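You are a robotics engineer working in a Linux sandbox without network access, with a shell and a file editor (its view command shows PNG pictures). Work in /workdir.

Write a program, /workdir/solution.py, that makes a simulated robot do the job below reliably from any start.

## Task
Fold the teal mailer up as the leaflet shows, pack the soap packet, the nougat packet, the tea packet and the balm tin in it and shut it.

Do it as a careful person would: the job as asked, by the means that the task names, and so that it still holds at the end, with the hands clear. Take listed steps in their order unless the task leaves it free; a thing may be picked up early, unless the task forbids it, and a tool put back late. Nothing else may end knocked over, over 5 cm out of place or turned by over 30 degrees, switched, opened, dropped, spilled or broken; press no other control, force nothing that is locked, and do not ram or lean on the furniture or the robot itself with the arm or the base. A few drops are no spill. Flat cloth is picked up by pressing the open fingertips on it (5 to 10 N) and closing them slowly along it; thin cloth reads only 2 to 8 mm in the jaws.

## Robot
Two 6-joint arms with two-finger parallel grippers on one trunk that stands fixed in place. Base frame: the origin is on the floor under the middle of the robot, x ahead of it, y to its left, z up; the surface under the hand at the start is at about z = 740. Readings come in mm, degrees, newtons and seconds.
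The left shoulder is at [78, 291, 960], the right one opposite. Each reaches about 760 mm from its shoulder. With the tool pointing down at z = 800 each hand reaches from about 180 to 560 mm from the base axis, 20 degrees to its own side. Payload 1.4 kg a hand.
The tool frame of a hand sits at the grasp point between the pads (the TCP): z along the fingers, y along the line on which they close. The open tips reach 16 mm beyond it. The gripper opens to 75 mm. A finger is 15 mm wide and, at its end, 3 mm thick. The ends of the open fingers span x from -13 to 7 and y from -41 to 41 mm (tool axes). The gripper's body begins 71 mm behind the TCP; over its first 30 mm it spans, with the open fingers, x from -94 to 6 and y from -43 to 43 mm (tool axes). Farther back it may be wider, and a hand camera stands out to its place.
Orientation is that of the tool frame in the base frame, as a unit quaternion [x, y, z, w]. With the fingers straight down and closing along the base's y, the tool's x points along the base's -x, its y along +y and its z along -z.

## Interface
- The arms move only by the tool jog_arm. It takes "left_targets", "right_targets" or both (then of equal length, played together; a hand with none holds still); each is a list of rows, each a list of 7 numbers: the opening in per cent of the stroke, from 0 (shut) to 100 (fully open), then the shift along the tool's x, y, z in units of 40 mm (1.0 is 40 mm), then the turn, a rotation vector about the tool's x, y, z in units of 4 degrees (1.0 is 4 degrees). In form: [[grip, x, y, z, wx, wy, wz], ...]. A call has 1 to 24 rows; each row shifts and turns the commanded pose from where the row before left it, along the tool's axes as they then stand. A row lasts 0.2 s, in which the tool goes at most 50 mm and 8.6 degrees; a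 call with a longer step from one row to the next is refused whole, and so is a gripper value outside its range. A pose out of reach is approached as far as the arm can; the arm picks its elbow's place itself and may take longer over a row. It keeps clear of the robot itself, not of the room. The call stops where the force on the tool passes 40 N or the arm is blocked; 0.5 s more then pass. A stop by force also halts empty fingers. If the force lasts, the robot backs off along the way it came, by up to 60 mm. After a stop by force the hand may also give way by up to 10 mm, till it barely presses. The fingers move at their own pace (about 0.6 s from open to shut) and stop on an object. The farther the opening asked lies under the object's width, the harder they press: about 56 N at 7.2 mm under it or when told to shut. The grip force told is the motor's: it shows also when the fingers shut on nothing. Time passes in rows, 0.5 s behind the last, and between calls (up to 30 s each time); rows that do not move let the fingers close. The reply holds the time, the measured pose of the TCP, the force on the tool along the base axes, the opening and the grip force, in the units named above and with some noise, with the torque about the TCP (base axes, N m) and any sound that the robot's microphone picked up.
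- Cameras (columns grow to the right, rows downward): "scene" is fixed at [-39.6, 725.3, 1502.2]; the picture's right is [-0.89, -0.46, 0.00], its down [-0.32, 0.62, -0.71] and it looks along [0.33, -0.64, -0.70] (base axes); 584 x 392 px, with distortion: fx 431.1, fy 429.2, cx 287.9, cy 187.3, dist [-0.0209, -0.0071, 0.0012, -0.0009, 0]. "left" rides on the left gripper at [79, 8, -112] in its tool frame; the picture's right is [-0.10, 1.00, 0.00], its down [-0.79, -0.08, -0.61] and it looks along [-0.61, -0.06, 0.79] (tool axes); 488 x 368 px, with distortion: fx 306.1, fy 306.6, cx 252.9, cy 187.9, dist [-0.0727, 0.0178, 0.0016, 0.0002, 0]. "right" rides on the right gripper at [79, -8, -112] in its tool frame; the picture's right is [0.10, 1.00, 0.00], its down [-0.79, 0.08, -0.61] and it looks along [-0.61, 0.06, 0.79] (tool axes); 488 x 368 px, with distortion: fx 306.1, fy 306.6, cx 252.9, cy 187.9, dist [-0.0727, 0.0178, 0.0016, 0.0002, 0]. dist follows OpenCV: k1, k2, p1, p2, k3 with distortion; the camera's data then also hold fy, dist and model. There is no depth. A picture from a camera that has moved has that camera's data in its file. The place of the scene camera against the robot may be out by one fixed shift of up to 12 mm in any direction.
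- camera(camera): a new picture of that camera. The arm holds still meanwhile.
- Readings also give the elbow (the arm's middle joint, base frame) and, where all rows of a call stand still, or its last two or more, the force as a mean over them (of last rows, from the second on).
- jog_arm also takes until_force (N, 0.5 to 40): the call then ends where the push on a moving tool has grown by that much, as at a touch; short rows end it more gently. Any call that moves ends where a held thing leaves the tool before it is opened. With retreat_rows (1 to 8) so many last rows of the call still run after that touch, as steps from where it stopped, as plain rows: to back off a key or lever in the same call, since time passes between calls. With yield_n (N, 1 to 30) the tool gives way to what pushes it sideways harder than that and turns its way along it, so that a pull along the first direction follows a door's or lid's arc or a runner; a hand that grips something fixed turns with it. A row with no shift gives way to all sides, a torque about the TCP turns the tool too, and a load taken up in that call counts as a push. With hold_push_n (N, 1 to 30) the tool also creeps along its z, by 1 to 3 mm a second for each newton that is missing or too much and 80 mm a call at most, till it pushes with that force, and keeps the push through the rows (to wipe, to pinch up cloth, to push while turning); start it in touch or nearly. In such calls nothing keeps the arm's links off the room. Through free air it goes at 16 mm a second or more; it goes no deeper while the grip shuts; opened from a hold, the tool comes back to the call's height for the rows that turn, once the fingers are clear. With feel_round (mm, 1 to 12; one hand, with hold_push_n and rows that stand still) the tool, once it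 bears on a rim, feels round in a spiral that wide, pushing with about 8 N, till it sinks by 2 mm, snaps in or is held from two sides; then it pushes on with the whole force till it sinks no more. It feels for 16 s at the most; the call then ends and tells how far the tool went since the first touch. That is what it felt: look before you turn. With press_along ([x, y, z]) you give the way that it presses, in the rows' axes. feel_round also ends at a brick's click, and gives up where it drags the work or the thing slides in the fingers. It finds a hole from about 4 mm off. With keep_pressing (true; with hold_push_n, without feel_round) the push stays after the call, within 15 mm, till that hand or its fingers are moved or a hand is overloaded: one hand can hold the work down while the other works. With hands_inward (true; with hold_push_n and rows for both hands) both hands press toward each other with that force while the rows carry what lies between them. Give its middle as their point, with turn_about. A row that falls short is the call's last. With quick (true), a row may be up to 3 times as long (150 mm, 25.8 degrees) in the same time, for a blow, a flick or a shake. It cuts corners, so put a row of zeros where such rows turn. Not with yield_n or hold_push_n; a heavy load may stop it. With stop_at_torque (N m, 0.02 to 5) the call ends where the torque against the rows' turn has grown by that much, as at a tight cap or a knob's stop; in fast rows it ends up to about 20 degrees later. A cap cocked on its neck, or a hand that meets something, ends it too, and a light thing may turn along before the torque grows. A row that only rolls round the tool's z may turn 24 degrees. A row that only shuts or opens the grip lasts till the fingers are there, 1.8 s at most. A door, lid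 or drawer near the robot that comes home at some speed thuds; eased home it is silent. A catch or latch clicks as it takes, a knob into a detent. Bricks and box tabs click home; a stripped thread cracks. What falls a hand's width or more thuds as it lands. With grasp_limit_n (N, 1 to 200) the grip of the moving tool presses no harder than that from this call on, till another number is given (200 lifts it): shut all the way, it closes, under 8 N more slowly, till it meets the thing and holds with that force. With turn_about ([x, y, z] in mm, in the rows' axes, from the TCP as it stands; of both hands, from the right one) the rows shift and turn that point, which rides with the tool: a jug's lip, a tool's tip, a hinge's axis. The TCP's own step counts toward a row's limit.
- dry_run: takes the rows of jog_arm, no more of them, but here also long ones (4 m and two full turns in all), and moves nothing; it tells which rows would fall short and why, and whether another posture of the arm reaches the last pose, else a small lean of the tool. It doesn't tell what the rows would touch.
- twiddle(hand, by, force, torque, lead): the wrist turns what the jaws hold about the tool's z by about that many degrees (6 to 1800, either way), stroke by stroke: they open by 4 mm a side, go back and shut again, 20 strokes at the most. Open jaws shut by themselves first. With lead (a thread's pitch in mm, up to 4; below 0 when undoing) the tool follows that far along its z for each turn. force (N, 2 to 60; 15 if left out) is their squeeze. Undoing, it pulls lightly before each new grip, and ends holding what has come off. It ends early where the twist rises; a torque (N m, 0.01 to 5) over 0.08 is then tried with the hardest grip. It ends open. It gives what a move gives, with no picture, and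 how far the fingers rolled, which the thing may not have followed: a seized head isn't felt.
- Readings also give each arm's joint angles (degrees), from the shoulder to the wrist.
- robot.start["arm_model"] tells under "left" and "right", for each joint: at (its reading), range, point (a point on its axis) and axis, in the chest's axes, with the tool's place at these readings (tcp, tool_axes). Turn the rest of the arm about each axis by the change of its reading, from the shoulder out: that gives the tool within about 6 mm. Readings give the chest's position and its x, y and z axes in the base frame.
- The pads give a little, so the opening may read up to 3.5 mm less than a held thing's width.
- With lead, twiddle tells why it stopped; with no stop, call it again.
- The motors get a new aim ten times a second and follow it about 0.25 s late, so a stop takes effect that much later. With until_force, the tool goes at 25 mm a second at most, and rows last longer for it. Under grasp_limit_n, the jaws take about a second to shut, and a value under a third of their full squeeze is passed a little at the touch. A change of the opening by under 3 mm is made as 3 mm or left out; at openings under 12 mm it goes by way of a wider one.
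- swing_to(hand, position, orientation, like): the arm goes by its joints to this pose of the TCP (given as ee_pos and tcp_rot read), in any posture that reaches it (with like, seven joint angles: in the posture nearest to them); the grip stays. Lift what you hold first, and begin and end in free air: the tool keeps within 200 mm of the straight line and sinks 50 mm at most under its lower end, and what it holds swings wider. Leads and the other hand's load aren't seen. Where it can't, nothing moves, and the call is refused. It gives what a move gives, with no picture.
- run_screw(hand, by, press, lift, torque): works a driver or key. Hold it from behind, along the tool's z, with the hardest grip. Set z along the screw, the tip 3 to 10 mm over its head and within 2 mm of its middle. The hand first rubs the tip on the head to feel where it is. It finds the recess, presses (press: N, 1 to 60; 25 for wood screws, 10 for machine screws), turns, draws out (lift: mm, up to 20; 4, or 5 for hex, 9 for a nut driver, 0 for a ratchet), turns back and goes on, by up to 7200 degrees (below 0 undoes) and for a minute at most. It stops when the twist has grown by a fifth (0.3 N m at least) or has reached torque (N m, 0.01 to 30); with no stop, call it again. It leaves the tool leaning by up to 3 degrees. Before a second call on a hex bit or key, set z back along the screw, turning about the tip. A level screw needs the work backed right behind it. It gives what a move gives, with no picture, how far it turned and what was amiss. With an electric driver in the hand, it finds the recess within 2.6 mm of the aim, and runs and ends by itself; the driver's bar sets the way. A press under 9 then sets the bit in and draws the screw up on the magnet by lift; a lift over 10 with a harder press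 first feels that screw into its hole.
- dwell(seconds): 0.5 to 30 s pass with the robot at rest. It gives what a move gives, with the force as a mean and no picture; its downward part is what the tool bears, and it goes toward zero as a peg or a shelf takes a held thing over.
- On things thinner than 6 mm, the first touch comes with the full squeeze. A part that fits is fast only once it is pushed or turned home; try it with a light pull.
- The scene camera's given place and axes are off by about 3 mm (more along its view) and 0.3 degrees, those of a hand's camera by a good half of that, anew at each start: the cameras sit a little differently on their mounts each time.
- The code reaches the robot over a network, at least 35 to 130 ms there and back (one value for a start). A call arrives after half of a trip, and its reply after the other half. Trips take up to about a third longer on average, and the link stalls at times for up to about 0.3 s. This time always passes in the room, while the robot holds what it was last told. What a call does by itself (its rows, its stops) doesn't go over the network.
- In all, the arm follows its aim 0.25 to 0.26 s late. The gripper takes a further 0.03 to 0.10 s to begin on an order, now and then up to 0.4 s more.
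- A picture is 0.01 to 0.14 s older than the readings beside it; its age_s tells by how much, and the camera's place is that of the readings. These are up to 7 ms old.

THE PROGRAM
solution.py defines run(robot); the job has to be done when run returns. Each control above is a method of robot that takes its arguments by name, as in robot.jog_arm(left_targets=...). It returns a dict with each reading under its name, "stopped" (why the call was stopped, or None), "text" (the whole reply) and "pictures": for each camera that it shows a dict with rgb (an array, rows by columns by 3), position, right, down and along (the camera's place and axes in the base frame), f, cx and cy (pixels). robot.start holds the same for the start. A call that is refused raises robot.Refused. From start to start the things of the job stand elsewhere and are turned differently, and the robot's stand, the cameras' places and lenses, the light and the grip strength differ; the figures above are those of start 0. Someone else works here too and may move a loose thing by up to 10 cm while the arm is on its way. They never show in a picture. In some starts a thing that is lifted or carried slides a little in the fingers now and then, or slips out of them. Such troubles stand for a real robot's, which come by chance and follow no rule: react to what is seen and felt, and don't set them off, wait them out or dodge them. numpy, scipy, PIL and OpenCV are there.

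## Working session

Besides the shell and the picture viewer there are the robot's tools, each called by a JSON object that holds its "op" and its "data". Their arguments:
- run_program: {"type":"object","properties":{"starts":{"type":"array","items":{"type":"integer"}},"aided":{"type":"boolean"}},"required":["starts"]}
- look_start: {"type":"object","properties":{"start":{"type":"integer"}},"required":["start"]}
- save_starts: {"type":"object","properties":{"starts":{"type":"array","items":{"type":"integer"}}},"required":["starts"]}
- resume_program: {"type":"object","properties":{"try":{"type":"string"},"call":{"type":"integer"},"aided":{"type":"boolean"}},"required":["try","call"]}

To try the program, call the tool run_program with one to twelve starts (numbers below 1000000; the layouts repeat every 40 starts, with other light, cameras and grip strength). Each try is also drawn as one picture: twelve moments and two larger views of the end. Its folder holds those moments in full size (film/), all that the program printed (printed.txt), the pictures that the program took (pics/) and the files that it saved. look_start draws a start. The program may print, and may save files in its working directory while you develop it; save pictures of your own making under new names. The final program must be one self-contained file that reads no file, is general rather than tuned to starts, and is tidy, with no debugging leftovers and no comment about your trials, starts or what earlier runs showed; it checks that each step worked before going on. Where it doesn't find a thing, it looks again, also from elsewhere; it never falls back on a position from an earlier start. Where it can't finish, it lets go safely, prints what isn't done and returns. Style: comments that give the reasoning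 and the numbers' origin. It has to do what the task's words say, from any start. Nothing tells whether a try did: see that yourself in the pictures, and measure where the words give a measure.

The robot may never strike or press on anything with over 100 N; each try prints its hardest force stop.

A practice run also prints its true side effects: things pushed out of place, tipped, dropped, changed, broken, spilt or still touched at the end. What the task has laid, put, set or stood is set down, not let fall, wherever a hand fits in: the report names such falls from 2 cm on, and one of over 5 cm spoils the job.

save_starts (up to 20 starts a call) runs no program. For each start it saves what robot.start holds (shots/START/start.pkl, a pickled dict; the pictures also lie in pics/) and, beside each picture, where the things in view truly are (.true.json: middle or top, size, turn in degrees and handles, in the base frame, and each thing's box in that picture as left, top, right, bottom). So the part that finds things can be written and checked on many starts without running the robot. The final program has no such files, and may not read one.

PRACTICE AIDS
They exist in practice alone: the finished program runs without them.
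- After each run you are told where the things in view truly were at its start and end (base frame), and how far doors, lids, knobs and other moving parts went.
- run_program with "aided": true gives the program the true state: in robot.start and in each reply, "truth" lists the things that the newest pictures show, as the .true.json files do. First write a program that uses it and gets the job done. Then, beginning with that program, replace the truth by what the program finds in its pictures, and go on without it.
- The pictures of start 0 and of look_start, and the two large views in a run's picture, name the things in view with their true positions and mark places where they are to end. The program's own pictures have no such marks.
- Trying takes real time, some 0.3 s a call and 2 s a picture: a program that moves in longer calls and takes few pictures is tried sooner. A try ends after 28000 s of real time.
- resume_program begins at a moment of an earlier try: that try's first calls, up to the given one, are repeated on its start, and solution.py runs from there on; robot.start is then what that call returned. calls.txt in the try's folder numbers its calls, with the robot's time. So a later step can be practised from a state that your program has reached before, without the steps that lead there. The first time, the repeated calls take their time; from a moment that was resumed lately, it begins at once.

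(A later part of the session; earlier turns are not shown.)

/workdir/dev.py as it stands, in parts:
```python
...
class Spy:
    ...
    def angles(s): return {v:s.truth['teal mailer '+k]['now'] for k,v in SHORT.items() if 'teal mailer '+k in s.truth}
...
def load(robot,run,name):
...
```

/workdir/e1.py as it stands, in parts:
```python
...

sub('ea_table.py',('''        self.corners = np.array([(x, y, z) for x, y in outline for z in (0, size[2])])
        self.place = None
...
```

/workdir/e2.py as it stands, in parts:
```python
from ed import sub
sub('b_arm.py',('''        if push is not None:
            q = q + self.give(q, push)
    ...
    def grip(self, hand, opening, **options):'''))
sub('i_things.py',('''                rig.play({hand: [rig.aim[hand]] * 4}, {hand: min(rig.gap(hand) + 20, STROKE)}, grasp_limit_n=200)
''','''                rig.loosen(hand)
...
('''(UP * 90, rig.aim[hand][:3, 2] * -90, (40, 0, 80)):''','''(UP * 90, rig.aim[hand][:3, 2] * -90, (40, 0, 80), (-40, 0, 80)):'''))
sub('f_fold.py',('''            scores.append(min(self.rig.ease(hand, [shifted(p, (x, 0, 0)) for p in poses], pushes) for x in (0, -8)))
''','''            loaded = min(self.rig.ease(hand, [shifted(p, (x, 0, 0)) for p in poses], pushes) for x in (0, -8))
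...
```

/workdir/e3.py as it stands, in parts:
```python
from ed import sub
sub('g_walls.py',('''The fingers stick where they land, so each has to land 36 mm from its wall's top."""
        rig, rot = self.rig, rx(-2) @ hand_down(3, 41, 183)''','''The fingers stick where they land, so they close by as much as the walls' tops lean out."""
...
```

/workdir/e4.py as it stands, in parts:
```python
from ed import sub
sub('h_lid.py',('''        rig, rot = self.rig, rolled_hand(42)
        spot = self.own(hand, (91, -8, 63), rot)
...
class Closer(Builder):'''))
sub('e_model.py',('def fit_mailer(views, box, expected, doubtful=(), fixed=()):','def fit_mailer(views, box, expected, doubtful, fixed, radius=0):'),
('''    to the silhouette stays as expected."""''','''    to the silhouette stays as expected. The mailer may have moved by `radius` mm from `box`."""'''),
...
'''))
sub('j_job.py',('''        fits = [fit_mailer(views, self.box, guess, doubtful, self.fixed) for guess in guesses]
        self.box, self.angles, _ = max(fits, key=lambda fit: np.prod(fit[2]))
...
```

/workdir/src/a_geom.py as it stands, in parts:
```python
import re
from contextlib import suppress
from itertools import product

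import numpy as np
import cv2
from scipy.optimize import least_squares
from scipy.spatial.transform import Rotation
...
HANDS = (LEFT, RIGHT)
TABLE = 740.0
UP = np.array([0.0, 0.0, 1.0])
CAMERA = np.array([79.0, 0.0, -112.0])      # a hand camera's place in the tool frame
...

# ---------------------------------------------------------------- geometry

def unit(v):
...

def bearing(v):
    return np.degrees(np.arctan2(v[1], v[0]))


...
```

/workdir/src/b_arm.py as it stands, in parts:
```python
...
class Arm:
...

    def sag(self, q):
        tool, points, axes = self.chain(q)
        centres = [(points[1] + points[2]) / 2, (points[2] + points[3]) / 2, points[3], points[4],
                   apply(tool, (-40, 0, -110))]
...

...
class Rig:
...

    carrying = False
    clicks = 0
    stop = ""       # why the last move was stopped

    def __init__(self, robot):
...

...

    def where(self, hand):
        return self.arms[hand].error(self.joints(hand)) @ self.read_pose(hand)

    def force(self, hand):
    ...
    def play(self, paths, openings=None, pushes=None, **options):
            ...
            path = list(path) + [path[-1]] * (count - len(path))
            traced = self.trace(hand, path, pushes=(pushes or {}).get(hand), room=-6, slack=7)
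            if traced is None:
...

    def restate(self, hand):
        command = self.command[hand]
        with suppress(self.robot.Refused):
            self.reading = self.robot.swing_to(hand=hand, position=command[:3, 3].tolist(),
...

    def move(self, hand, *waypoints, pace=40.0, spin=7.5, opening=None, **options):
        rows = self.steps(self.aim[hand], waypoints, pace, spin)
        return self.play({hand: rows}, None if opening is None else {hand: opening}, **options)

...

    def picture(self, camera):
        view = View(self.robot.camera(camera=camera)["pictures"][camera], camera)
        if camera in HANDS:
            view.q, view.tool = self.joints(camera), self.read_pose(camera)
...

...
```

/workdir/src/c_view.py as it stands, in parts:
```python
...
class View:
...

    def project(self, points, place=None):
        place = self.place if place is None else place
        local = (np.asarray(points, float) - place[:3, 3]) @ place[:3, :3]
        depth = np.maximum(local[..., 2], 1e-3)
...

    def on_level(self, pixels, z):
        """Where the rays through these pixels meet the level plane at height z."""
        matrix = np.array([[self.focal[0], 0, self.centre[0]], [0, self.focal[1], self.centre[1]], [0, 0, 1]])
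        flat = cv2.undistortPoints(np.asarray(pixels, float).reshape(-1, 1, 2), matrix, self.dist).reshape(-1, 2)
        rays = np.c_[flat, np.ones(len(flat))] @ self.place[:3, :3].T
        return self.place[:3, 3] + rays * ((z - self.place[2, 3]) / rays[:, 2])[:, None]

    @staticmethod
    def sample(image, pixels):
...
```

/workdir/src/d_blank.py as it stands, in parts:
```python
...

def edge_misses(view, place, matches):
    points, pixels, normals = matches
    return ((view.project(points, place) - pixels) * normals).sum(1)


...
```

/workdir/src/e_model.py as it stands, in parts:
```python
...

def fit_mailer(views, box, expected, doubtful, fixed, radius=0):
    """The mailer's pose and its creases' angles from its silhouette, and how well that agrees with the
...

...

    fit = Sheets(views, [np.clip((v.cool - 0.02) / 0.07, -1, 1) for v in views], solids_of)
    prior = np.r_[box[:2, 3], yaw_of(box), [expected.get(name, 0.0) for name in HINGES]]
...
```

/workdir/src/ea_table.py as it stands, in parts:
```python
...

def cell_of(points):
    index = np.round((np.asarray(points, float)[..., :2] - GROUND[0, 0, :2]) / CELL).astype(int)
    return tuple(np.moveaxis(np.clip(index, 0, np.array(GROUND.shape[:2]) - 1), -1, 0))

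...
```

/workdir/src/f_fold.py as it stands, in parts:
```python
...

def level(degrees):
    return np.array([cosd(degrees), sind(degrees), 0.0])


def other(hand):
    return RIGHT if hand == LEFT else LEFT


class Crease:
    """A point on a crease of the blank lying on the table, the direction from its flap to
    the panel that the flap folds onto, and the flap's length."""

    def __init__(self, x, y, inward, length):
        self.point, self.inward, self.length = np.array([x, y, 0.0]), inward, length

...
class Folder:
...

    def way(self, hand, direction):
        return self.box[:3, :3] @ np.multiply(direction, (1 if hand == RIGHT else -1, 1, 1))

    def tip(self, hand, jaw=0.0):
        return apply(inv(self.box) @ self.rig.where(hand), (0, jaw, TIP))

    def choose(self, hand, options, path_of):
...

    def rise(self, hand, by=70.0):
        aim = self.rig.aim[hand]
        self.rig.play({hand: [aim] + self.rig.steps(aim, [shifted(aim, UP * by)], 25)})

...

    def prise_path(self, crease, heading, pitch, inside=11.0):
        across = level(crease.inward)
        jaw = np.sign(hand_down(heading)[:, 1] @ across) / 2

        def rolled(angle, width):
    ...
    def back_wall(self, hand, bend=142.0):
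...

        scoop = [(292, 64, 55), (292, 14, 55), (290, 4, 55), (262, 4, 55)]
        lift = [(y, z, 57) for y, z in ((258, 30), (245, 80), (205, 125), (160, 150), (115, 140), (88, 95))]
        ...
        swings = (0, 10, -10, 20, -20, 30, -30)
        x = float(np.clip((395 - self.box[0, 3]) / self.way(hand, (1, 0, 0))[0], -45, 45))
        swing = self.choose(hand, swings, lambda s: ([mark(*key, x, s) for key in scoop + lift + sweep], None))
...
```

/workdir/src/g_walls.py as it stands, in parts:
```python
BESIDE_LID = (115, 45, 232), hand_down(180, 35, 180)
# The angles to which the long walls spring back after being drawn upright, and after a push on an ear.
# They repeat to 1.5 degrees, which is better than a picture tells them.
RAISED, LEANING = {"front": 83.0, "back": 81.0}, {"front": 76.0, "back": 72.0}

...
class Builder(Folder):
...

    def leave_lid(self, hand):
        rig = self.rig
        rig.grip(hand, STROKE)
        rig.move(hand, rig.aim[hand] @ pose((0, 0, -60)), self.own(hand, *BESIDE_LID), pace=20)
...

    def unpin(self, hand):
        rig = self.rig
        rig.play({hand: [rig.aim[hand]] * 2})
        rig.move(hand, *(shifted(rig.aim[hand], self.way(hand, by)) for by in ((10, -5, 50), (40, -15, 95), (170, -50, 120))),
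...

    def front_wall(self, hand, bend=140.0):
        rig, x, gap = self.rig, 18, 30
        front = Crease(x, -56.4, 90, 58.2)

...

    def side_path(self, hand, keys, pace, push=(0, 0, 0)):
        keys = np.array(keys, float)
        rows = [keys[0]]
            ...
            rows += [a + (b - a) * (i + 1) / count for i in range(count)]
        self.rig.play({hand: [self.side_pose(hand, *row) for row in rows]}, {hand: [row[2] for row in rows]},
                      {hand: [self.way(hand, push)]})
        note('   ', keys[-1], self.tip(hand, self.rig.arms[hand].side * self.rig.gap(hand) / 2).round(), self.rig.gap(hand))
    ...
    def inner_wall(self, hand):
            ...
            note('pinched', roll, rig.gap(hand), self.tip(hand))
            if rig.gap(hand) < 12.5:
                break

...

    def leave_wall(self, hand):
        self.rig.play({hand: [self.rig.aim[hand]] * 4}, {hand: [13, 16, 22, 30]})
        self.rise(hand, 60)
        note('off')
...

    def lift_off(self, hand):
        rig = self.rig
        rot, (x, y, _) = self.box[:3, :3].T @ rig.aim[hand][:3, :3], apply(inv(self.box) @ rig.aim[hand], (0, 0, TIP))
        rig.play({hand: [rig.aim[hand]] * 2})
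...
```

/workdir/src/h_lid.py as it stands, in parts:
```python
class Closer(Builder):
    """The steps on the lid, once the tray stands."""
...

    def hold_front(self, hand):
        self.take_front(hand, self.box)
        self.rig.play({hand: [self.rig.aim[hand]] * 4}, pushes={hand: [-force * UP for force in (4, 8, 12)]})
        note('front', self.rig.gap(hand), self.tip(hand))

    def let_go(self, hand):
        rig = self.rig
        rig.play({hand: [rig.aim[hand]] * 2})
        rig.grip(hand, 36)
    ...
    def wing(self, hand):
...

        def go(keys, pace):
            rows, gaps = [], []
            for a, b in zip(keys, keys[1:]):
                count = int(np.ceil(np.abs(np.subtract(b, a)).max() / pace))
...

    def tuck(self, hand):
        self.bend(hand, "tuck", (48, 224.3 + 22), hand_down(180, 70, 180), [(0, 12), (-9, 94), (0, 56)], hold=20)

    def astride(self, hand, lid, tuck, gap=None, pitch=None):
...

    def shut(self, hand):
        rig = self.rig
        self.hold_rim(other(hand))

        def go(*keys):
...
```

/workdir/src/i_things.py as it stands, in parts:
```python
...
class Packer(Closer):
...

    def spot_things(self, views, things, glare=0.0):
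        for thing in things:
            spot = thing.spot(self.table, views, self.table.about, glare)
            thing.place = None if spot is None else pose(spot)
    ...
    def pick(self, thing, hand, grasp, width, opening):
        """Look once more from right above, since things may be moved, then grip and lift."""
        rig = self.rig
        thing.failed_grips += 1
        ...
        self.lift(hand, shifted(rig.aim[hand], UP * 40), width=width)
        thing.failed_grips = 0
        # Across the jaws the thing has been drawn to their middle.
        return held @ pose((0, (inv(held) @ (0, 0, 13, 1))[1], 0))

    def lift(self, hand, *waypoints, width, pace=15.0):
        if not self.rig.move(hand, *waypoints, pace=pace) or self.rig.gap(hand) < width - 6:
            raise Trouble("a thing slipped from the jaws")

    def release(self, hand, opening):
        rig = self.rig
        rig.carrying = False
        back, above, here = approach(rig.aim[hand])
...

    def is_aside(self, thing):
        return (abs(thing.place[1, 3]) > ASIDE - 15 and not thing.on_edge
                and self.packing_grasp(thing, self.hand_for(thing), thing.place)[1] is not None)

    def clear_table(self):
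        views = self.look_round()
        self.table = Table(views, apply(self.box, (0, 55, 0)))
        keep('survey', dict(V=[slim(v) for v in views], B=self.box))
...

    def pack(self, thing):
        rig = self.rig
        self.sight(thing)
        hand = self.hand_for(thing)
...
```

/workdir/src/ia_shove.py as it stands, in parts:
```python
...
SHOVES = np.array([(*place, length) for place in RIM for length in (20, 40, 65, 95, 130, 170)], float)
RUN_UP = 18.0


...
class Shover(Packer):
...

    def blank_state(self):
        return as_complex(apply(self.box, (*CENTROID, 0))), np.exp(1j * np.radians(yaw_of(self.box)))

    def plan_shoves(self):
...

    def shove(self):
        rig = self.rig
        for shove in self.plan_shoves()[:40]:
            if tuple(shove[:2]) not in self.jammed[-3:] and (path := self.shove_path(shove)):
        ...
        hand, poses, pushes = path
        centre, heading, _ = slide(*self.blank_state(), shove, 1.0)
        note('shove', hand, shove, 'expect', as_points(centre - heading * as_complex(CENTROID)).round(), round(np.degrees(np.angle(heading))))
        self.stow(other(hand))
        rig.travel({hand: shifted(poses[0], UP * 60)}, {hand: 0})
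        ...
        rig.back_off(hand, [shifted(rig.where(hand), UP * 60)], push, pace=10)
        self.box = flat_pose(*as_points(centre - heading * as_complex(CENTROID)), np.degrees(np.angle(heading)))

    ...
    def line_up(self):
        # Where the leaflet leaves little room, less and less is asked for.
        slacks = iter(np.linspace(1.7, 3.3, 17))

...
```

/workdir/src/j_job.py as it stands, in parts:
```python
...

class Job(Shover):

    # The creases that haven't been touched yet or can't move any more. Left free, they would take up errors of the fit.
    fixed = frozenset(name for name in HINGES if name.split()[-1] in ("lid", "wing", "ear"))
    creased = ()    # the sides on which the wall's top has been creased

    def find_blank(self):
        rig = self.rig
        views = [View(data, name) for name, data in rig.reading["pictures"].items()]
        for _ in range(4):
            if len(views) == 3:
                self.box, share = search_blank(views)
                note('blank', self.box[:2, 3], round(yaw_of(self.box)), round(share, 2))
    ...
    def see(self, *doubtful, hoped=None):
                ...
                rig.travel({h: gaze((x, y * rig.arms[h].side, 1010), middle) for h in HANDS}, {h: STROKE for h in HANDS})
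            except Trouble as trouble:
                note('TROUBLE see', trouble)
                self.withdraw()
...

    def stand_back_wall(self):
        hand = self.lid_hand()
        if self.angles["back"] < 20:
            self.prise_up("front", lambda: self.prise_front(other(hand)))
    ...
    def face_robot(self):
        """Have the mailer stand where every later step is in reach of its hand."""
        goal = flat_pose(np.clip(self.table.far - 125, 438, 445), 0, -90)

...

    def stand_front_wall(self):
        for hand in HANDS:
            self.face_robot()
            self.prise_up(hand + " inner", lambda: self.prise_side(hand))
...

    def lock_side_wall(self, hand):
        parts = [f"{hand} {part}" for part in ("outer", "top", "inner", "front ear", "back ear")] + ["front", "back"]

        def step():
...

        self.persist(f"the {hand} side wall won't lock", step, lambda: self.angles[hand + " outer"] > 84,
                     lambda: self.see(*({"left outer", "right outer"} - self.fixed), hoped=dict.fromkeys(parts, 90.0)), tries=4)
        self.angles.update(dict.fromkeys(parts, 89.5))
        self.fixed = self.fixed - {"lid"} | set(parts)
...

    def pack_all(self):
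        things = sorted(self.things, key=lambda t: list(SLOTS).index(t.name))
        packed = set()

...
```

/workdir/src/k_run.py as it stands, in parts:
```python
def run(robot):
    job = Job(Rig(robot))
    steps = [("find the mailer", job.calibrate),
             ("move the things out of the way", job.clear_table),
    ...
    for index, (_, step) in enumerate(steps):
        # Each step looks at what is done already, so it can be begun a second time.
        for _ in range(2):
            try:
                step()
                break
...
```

```bash
cd /workdir && cat > e5.py <<'EOF'
from ed import sub
sub('a_geom.py',('''import re
from contextlib import suppress
from itertools import product

import numpy as np
import cv2
''','''"""Folds a die-cut mailer up, packs four things into it and shuts it.

1. The flat blank serves as a target to calibrate the arms, whose readings are off by several degrees.
2. The things are laid aside, and the blank is pushed to where both hands reach it.
3. The tray is folded in the leaflet's order: long walls, ears, outer side walls, inner walls with their tabs.
4. The things are packed, the lid's wings and tuck are folded, and the lid is shut.

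A crease springs back by 40 to 70 degrees, so it is bent that much too far and held for some seconds.
After each step a jointed model of the mailer is fitted to the hand cameras' pictures, and the step is
repeated until it is seen to have held.

Units are mm, degrees, newtons and seconds; poses are 4 x 4 matrices. Unless a comment says otherwise, the
points of a hand's path are the mailer's sizes (see build_panels) plus room for the fingers, and the hand's
tilts are those that keep the gripper's body off the table, the standing lid and the other hand.
"""

import re
from contextlib import suppress
from itertools import product

import cv2
import numpy as np
'''),
('TABLE = 740.0\n',"TABLE = 740.0                               # the height of the table's top, as the task gives it\n"),
('''# ---------------------------------------------------------------- geometry
''','''def other(hand):
    return RIGHT if hand == LEFT else LEFT


# ----------------------------------------------------------------- geometry
'''),
('''def bearing(v):
''','''def level(degrees):
    """The horizontal unit vector with this bearing."""
    return np.array([cosd(degrees), sind(degrees), 0.0])


def bearing(v):
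'''))
sub('c_view.py',('''    def on_level(self, pixels, z):
        """Where the rays through these pixels meet the level plane at height z."""
        matrix = np.array([[self.focal[0], 0, self.centre[0]], [0, self.focal[1], self.centre[1]], [0, 0, 1]])
        flat = cv2.undistortPoints(np.asarray(pixels, float).reshape(-1, 1, 2), matrix, self.dist).reshape(-1, 2)
        rays = np.c_[flat, np.ones(len(flat))] @ self.place[:3, :3].T
        return self.place[:3, 3] + rays * ((z - self.place[2, 3]) / rays[:, 2])[:, None]

''',''),
('''    def project(self, points, place=None):
''','''    def project(self, points, place=None):
        """The pixels at which points show, with the camera at its own place or at another."""
'''))
sub('b_arm.py',('''    def sag(self, q):
''','''    def sag(self, q):
        """Degrees by which the joints yield to the arm's own weight."""
'''),
('''    carrying = False
    clicks = 0
    stop = ""       # why the last move was stopped
''','''    carrying = False    # whether a hand holds one of the things
    clicks = 0          # how many have been heard so far
    stop = ""           # why the last move was stopped
'''),
('''    def where(self, hand):
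''','''    def where(self, hand):
        """The tool's true pose."""
'''),
('''            traced = self.trace(hand, path, pushes=''','''            # Paths are checked strictly when they are chosen; here a near miss is better than giving up.
            traced = self.trace(hand, path, pushes='''),
('''    def restate(self, hand):
''','''    def restate(self, hand):
        """Rows only tell changes; swing_to is the one control that sets a command outright."""
'''),
('''opening=None, **options):
        rows = self.steps(self.aim''','''opening=None, **options):
        """Go straight through waypoints at so many mm and degrees a row."""
        rows = self.steps(self.aim'''),
('''    def picture(self, camera):
''','''    def picture(self, camera):
        """A new view; that of a hand is placed by the calibration."""
'''))
sub('d_blank.py',('''def edge_misses(view, place, matches):
''','''def edge_misses(view, place, matches):
    """By how many pixels the outline, seen from `place`, lies outside the edges paired with it."""
'''))
sub('e_model.py',('def fit_mailer(views, box, expected, doubtful, fixed, radius=0):','def fit_mailer(views, box, expected, doubtful=(), fixed=(), radius=0):'),
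('''    fit = Sheets(views,''','''    # Votes go from -1 for wood to 1 for teal; the grey robot and deep shade lie between.
    fit = Sheets(views,'''))
sub('ea_table.py',('''def cell_of(points):
''','''def cell_of(points):
    """The index of the map's cells under these points."""
'''),
('''    failed_grips = 0
''','''    failed_grips = 0    # in a row
'''))
sub('f_fold.py',('''




def level(degrees):
    return np.array([cosd(degrees), sind(degrees), 0.0])


def other(hand):
    return RIGHT if hand == LEFT else LEFT


''','''

'''),
('''    def way(self, hand, direction):
''','''    def way(self, hand, direction):
        """A direction given for the right hand in the box frame, in the base frame."""
'''),
('''    def tip(self, hand, jaw=0.0):
''','''    def tip(self, hand, jaw=0.0):
        """Where the fingertips are in the box frame."""
'''),
('''    def rise(self, hand, by=70.0):
''','''    def rise(self, hand, by=70.0):
        """Drop any push and go straight up."""
'''),
('''    def prise_path(self, crease, heading, pitch, inside=11.0):
''','''    def prise_path(self, crease, heading, pitch, inside=11.0):
        """The hand's pose for a roll and an opening, with one fingertip `inside` mm from the crease on
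        the panel that stays down; and that fingertip's place along the jaws, as a share of the opening."""
'''),
('''        scoop = [(292, 64, 55),''','''        # Keys are y, z and the hand's lean. The tuck's edge lies at y = 276; the finger slides
        # down the rising lid until it bears on the back wall itself.
        scoop = [(292, 64, 55),'''),
('''        x = float(np.clip((395 -''','''        # Of the lines within 45 mm of the blank's middle, take the one nearest to where the arms reach best.
        x = float(np.clip((395 -'''))
sub('g_walls.py',('''BESIDE_LID = (115, 45, 232), hand_down(180, 35, 180)
# The angles to which the long walls spring back after being drawn upright, and after a push on an ear.
# They repeat to 1.5 degrees, which is better than a picture tells them.
''','''# ----------------------------------------------------------------- the tray

BESIDE_LID = (115, 45, 232), hand_down(180, 35, 180)    # above the corner of the standing lid
# The measured angles to which the long walls spring back after being drawn upright, and after
# a push on an ear. The card keeps to them within 1.5 degrees, which is finer than a picture tells.
'''),
('''    def leave_lid(self, hand):
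''','''    def leave_lid(self, hand):
        """Open and back away along the fingers, as the lid springs back."""
'''),
('''    def unpin(self, hand):
''','''    def unpin(self, hand):
        """Come out of the tray from a pin, over the side wall."""
'''),
('''    def front_wall(self, hand, bend=140.0):
''','''    def front_wall(self, hand, bend=140.0):
        """Get a fingertip under the prised front wall, beside its thumb notch, and bend it far over."""
'''),
('''    def side_path(self, hand, keys, pace, push=(0, 0, 0)):
''','''    def side_path(self, hand, keys, pace):
        """Go through side poses, each given as x, z, opening and roll."""
'''),
(''' {hand: [row[2] for row in rows]},
                      {hand: [self.way(hand, push)]})''',''' {hand: [row[2] for row in rows]})'''),
('''            if rig.gap(hand) < 12.5:
''','''            if rig.gap(hand) < 12.5:    # both walls with an ear between them are 10 mm thick
'''),
('''    def leave_wall(self, hand):
''','''    def leave_wall(self, hand):
        """Open slowly, so that a wall that isn't locked doesn't snap back, and go up."""
'''),
('''    def lift_off(self, hand):
''','''    def lift_off(self, hand):
        """Drop the push, rise above the walls and go to the hand's own side."""
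'''))
sub('h_lid.py',('''class Closer(Builder):''','''# ------------------------------------------------------------------ the lid

class Closer(Builder):'''),
('''    def hold_front(self, hand):
''','''    def hold_front(self, hand):
        """Press the tray down by its front wall, so that work on the lid can't tip it."""
'''),
('''    def let_go(self, hand):
''','''    def let_go(self, hand):
        """Leave the front wall."""
'''),
('''        def go(keys, pace):
''','''        def go(keys, pace):
            """Keys are the fingertips' x, and the y of the one before the lid and of the one behind it."""
'''),
('''    def tuck(self, hand):
''','''    def tuck(self, hand):
        """Crease the tuck beforehand; fresh card is so stiff that a push on it would open the lid instead."""
'''),
('''    def shut(self, hand):
''','''    def shut(self, hand):
        """Push the lid half way down from behind, and squeeze the tuck beyond a right angle so that its edge
        passes inside the front wall. From 78 degrees on that wall guides it, and the lid is pressed home."""
'''))
sub('i_things.py',('''    def spot_things(self, views, things, glare=0.0):
''','''    def spot_things(self, views, things, glare=0.0):
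        """Place things roughly, by their colours."""
'''),
('''        """Look once more from right above, since things may be moved, then grip and lift."""''','''        """Look once more from right above, since things may be moved, then grip and lift.
        Gives the tool's pose in the frame of the thing as it is held."""'''),
('''    def lift(self, hand, *waypoints, width, pace=15.0):
''','''    def lift(self, hand, *waypoints, width, pace=15.0):
        """Move a held thing, and check that it is still there."""
'''),
('''    def release(self, hand, opening):
''','''    def release(self, hand, opening):
        """Let go of a thing that lies on the table, and leave by the way of the approach."""
'''),
('''    def is_aside(self, thing):
''','''    def is_aside(self, thing):
        """Whether a thing lies clear of the folding, and so that it can be packed from there."""
'''),
('''    def clear_table(self):
''','''    def clear_table(self):
        """Map the table and move the things off its middle, the outer ones first to make room."""
'''),
('''    def pack(self, thing):
''','''    def pack(self, thing):
        """Set a thing down in its slot; one that doesn't lie ready for that is laid ready first."""
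'''))
sub('ia_shove.py',('''RUN_UP = 18.0
''','''RUN_UP = 18.0       # the fingertip lands this far from the rim: half its width and the error of a look
'''),
('''    def blank_state(self):
''','''    def blank_state(self):
        """The blank's centroid and heading as complex numbers."""
'''),
('''    def shove(self):
''','''    def shove(self):
        """Do the best shove that a hand can reach."""
'''),
('''        centre, heading, _ = slide(*self.blank_state(), shove, 1.0)
        note('shove', hand, shove, 'expect', as_points(centre - heading * as_complex(CENTROID)).round(), round(np.degrees(np.angle(heading))))
''','''        note('shove', hand, shove)
'''),
('''        self.box = flat_pose(*as_points(centre - heading''','''        centre, heading, _ = slide(*self.blank_state(), shove, 1.0)
        self.box = flat_pose(*as_points(centre - heading'''),
('''        # Where the leaflet leaves little room, less and less is asked for.
''','''        """Shove and look in turn. As the leaflet may leave little room, less and less is asked for."""
'''))
sub('j_job.py',('''class Job(Shover):

    # The creases that haven't been touched yet or can't move any more. Left free, they would take up errors of the fit.
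''','''class Job(Shover):
    """The steps of the job, each with the check that it has worked."""

    # The creases that are untouched or locked. Left free, they would take up errors of the fit.
'''),
('''    def find_blank(self):
''','''    def find_blank(self):
        """Search the whole table for the flat blank, first in the pictures that the last reply holds."""
'''),
('''    def stand_back_wall(self):
''','''    def stand_back_wall(self):
        """The front wall is prised now too, while the blank lies across the table and a hand can get at it."""
'''),
('''        goal = flat_pose(np.clip(self.table.far''','''        # The arms manage all of them between 430 and 460 mm ahead and within 20 mm of the middle.
        goal = flat_pose(np.clip(self.table.far'''),
('''    def stand_front_wall(self):
''','''    def stand_front_wall(self):
        """The side flaps are prised first, as the standing front wall would be in the gripper's way."""
'''),
('''    def lock_side_wall(self, hand):
''','''    def lock_side_wall(self, hand):
        """Fold an inner wall down until its tabs hold, which shows in the outer wall staying upright."""
'''),
('''    def pack_all(self):
''','''    def pack_all(self):
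        """Pack the back row first, and go on until all four things are seen in the tray."""
'''))
sub('k_run.py',('''def run(robot):
''','''def run(robot):
    """Do the job; if a step can't be done, let go and tell what is left."""
'''),
('''            except Trouble as trouble:
                why = str(trouble)''','''            except Exception as fault:      # whatever has gone wrong, the hands have to let go
                why = str(fault)'''))
EOF
python e5.py && python build.py /tmp/s.py && (python -m pyflakes /tmp/s.py; awk 'length>120{print FILENAME": "FNR": "length}' /tmp/s.py | wc -l; awk 'length>120{print FNR": "$0}' /tmp/s.py; grep -n -i "note(\|debug\|keep(\|seen(\|ALL\.\|trial\|truth" /tmp/s.py)
```

```text
2390 lines
16
166:     (-78, 28, -84, 23), (-10, 39, -53, 39), (91, 13, -119, 17), (-8, 34, -6, 31), (-80, 47, -60, 30), (-44, 0, -170, 34))], float)
273:         beyond = (np.c_[x, np.abs(y), z] - PLATE, np.c_[np.hypot(x - self.points[0, 0], y - self.points[0, 1]), z] - FOOT)
782:         "front": ("floor", (0, -56.4), 90, whole([(0, -104.5), (7, -107.5), (10.5, -114.6), (95, -114.6), (95, -56.4)])),
886:         corners = np.array([(-x[0], -x[2]), (x[1], -x[2]), (x[1], x[3]), (-x[0], x[3])]) @ rz(x[4])[:2, :2].T + middle[:2]
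892:         for i, values in enumerate([np.arange(40, 500, 4)] * 2 + [np.arange(300, 900, 6)] * 2 + [np.arange(-12, 12, 0.5)]):
1109:             return ([shifted(rolled(flat, STROKE), UP * 60), rolled(flat, STROKE), *(rolled(a, width) for a in (flat, 20, roll)),
1133:                  {hand: crease.length + 1 - 3.1 * np.searchsorted((12, 24, 36), angles)}, {hand: [(*lean, 1.1 * jaw * width)]})
1254:         rig.move(hand, *(shifted(rig.aim[hand], self.way(hand, by)) for by in ((10, -5, 50), (40, -15, 95), (170, -50, 120))),
1568:         rig.move(hand, shifted(behind, self.way(hand, (150, -30, 0))), shifted(behind, self.way(hand, (120, 0, 0))), behind, pace=25)
1645:             # A thing in full view overlaps by 0.9 or more. That it stands on edge is rare, and has to fit clearly better.
1906:             return self.box @ pose((x - aside * rig.arms[hand].side, y, CARD + z + width / 2 * sind(tilt)), rx(tilt)) @ held
1913:         self.lift(hand, over(front, 80, beside), over(front, 80), over(lowered, 66), over(lowered, 45), width=width, pace=20)
1921:         rig.move(hand, over(lowered, 66), over(front - 10, 95), over(front - 30, 120, beside), pace=25, grasp_limit_n=200)
2165:                 rig.travel({h: gaze((x, y * rig.arms[h].side, 1010), middle) for h in HANDS}, {h: STROKE for h in HANDS})
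2259:             self.persist(f"the {hand} ears won't stay folded", step, lambda: min(self.angles[name] for name in ears) >= 60,
2315:                      lambda: self.see(*({"left outer", "right outer"} - self.fixed), hoped=dict.fromkeys(parts, 90.0)), tries=4)
178:    """Kinematics of one arm, with the joint offsets that separate its readings from the truth."""
401:        """The least joint margin along these poses; -1 if the arm can't take them all."""
717:            trial = moved(x)
718:            drift = (trial[:3, 3] - guess[:3, 3]) * (0.1 if reach > 10 else 0.02)
719:            return np.r_[edge_misses(view, trial, matches), drift]
749:        parts, trial = unpack(x)
753:            slip = inv(trial @ place) @ rig.arms[view.name].forward(q + offsets) @ seat @ mount
855:        trials = np.tile(x, (14, 1))
856:        trials[1:, 3 + HINGES.index(name)] = np.arange(0, 130, 10)
857:        x = max(trials, key=lambda t: fit.score(t) - cost(t))
1244:        """Press the floor down from above, clear of a raised side wall."""
1251:        """Come out of the tray from a pin, over the side wall."""
1311:        # The more the walls lean, the farther to the front the hand stays, as the lid could topple the back wall.
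1393:        """Roll the inner wall over the ears and pinch it against the outer wall."""
1471:        """Leave the front wall."""
1530:        has to stay above the front wall."""
1559:        passes inside the front wall. From 78 degrees on that wall guides it, and the lid is pressed home."""
python3.13: No module named pyflakes
```

```bash
cd /workdir && cat > e6.py <<'EOF'
from ed import sub
sub('b_arm.py',('''(-8, 34, -6, 31), (-80, 47, -60, 30), (-44, 0, -170, 34))], float)''','''(-8, 34, -6, 31), (-80, 47, -60, 30),
    (-44, 0, -170, 34))], float)'''),
('''        beyond = (np.c_[x, np.abs(y), z] - PLATE, np.c_[np.hypot(x - self.points[0, 0], y - self.points[0, 1]), z] - FOOT)
''','''        radius = np.hypot(x - self.points[0, 0], y - self.points[0, 1])
        beyond = (np.c_[x, np.abs(y), z] - PLATE, np.c_[radius, z] - FOOT)
'''),('separate its readings from the truth','put its readings right'))
sub('d_blank.py',('''            trial = moved(x)
            drift = (trial[:3, 3] - guess[:3, 3]) * (0.1 if reach > 10 else 0.02)
            return np.r_[edge_misses(view, trial, matches), drift]''','''            camera = moved(x)
            drift = (camera[:3, 3] - guess[:3, 3]) * (0.1 if reach > 10 else 0.02)
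            return np.r_[edge_misses(view, camera, matches), drift]'''),
('parts, trial = unpack(x)','parts, blank = unpack(x)'),('inv(trial @ place)','inv(blank @ place)'))
sub('e_model.py',('''(0, -56.4), 90, whole([(0, -104.5)''','''(0, -56.4), 90,
                  whole([(0, -104.5)'''),
('trials = np.tile','options = np.tile'),('trials[1:','options[1:'),('max(trials,','max(options,'))
sub('ea_table.py',('''        corners = np.array([(-x[0], -x[2]), (x[1], -x[2]), (x[1], x[3]), (-x[0], x[3])]) @ rz(x[4])[:2, :2].T + middle[:2]
''','''        near, far, right, left, yaw = x
        corners = [(-near, -right), (far, -right), (far, left), (-near, left)] @ rz(yaw)[:2, :2].T + middle[:2]
'''),
('''    for _ in range(4):
        for i, values in enumerate([np.arange(40, 500, 4)] * 2 + [np.arange(300, 900, 6)] * 2 + [np.arange(-12, 12, 0.5)]):
''','''    ranges = [np.arange(40, 500, 4)] * 2 + [np.arange(300, 900, 6)] * 2 + [np.arange(-12, 12, 0.5)]
    for _ in range(4):
        for i, values in enumerate(ranges):
'''))
sub('f_fold.py',('''rolled(flat, STROKE), *(rolled(a, width) for a in (flat, 20, roll)),
''','''rolled(flat, STROKE),
                     *(rolled(a, width) for a in (flat, 20, roll)),
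'''),
('''np.searchsorted((12, 24, 36), angles)}, {hand''','''np.searchsorted((12, 24, 36), angles)},
                 {hand'''))
sub('g_walls.py',('''        rig.move(hand, *(shifted(rig.aim[hand], self.way(hand, by)) for by in ((10, -5, 50), (40, -15, 95), (170, -50, 120))),
                 pace=30)
''','''        legs = (10, -5, 50), (40, -15, 95), (170, -50, 120)
        rig.move(hand, *(shifted(rig.aim[hand], self.way(hand, by)) for by in legs), pace=30)
'''))
sub('h_lid.py',('''        rig.move(hand, shifted(behind, self.way(hand, (150, -30, 0))), shifted(behind, self.way(hand, (120, 0, 0))), behind, pace=25)
''','''        rig.move(hand, *(shifted(behind, self.way(hand, by)) for by in ((150, -30, 0), (120, 0, 0))), behind, pace=25)
'''))
sub('i_things.py',('''            # A thing in full view overlaps by 0.9 or more. That it stands on edge is rare, and has to fit clearly better.
''','''            # A thing in full view overlaps by 0.9 or more. Standing on edge is rare, so it has to fit clearly better.
'''),
('''            return self.box @ pose((x - aside * rig.arms[hand].side, y, CARD + z + width / 2 * sind(tilt)), rx(tilt)) @ held
''','''            point = x - aside * rig.arms[hand].side, y, CARD + z + width / 2 * sind(tilt)
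            return self.box @ pose(point, rx(tilt)) @ held
'''),
('''over(lowered, 66), over(lowered, 45), width=width, pace=20)''','''over(lowered, 66), over(lowered, 45),
                  width=width, pace=20)'''),
('''over(front - 30, 120, beside), pace=25, grasp_limit_n=200)''','''over(front - 30, 120, beside),
                 pace=25, grasp_limit_n=200)'''))
sub('j_job.py',('''middle) for h in HANDS}, {h: STROKE for h in HANDS})''','''middle) for h in HANDS},
                           {h: STROKE for h in HANDS})'''),
('''step, lambda: min(self.angles[name] for name in ears) >= 60,
                         lambda: self.see(*ears))''','''step,
                         lambda: min(self.angles[name] for name in ears) >= 60, lambda: self.see(*ears))'''),
('''        self.persist(f"the {hand} side wall won't lock", step, lambda: self.angles[hand + " outer"] > 84,
                     lambda: self.see(*({"left outer", "right outer"} - self.fixed), hoped=dict.fromkeys(parts, 90.0)), tries=4)
''','''        def look():
            self.see(*sorted({"left outer", "right outer"} - self.fixed), hoped=dict.fromkeys(parts, 90.0))

        self.persist(f"the {hand} side wall won't lock", step, lambda: self.angles[hand + " outer"] > 84, look, tries=4)
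'''))
sub('k_run.py',('''        # Each step looks at what is done already, so it can be begun a second time.
        for _ in range(2):
            try:
''','''        # Each step skips what is done already, so after a new look it can be begun a second time.
        for again in (False, True):
            try:
                if again and any(job.angles.values()):
                    job.see()
'''))
EOF
python e6.py && python build.py && awk 'length>120{print FNR": "$0}' solution.py; cat > lint.py <<'EOF'
import ast,builtins,re,symtable,collections
s=open('/workdir/solution.py').read();t=ast.parse(s)
top=symtable.symtable(s,'s','exec');G={x.get_name() for x in top.get_symbols() if x.is_assigned() or x.is_imported() or x.is_namespace()}
def walk(tb):
    for x in tb.get_symbols():
        if x.is_global() and x.is_referenced() and x.get_name() not in G and not hasattr(builtins,x.get_name()): print('undefined',tb.get_name(),x.get_name())
    for c in tb.get_children(): walk(c)
walk(top)
loads=collections.Counter(n.id for n in ast.walk(t) if isinstance(n,ast.Name) and isinstance(n.ctx,ast.Load))+collections.Counter(n.attr for n in ast.walk(t) if isinstance(n,ast.Attribute) and isinstance(n.ctx,ast.Load))
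print('unused',[n for n in G|{n.name for n in ast.walk(t) if isinstance(n,ast.FunctionDef)}|{n.attr for n in ast.walk(t) if isinstance(n,ast.Attribute)} if not loads[n]])
for f in ast.walk(t):
    if isinstance(f,ast.FunctionDef):
        L={n.id for n in ast.walk(f) if isinstance(n,ast.Name) and isinstance(n.ctx,ast.Load)}
        S={n.id for n in ast.walk(f) if isinstance(n,ast.Name) and isinstance(n.ctx,ast.Store)}|{a.arg for a in f.args.args}
        if S-L-{'_','self'}: print(f.name,S-L-{'_','self'})
names=[x.id for n in t.body if isinstance(n,ast.Assign) for tg in n.targets for x in ast.walk(tg) if isinstance(x,ast.Name)]+[n.name for n in t.body if isinstance(n,(ast.FunctionDef,ast.ClassDef))]
print('twice',[k for k,v in collections.Counter(names).items() if v>1])
EOF
python lint.py; python - <<'EOF'
import sys,pickle;sys.path.insert(0,'/workdir')
from dev import *
d=pickle.load(open('/workdir/runs/119_start133/survey.pkl','rb'));T=Table([fat(v) for v in d['V']],apply(d['B'],(0,55,0)));print(T.near,T.far)
EOF
cp -r src bak/src_121; cp solution.py bak/solution_121.py
```

```text
2405 lines
unused ['run']
twice []
228.0 636.0
```

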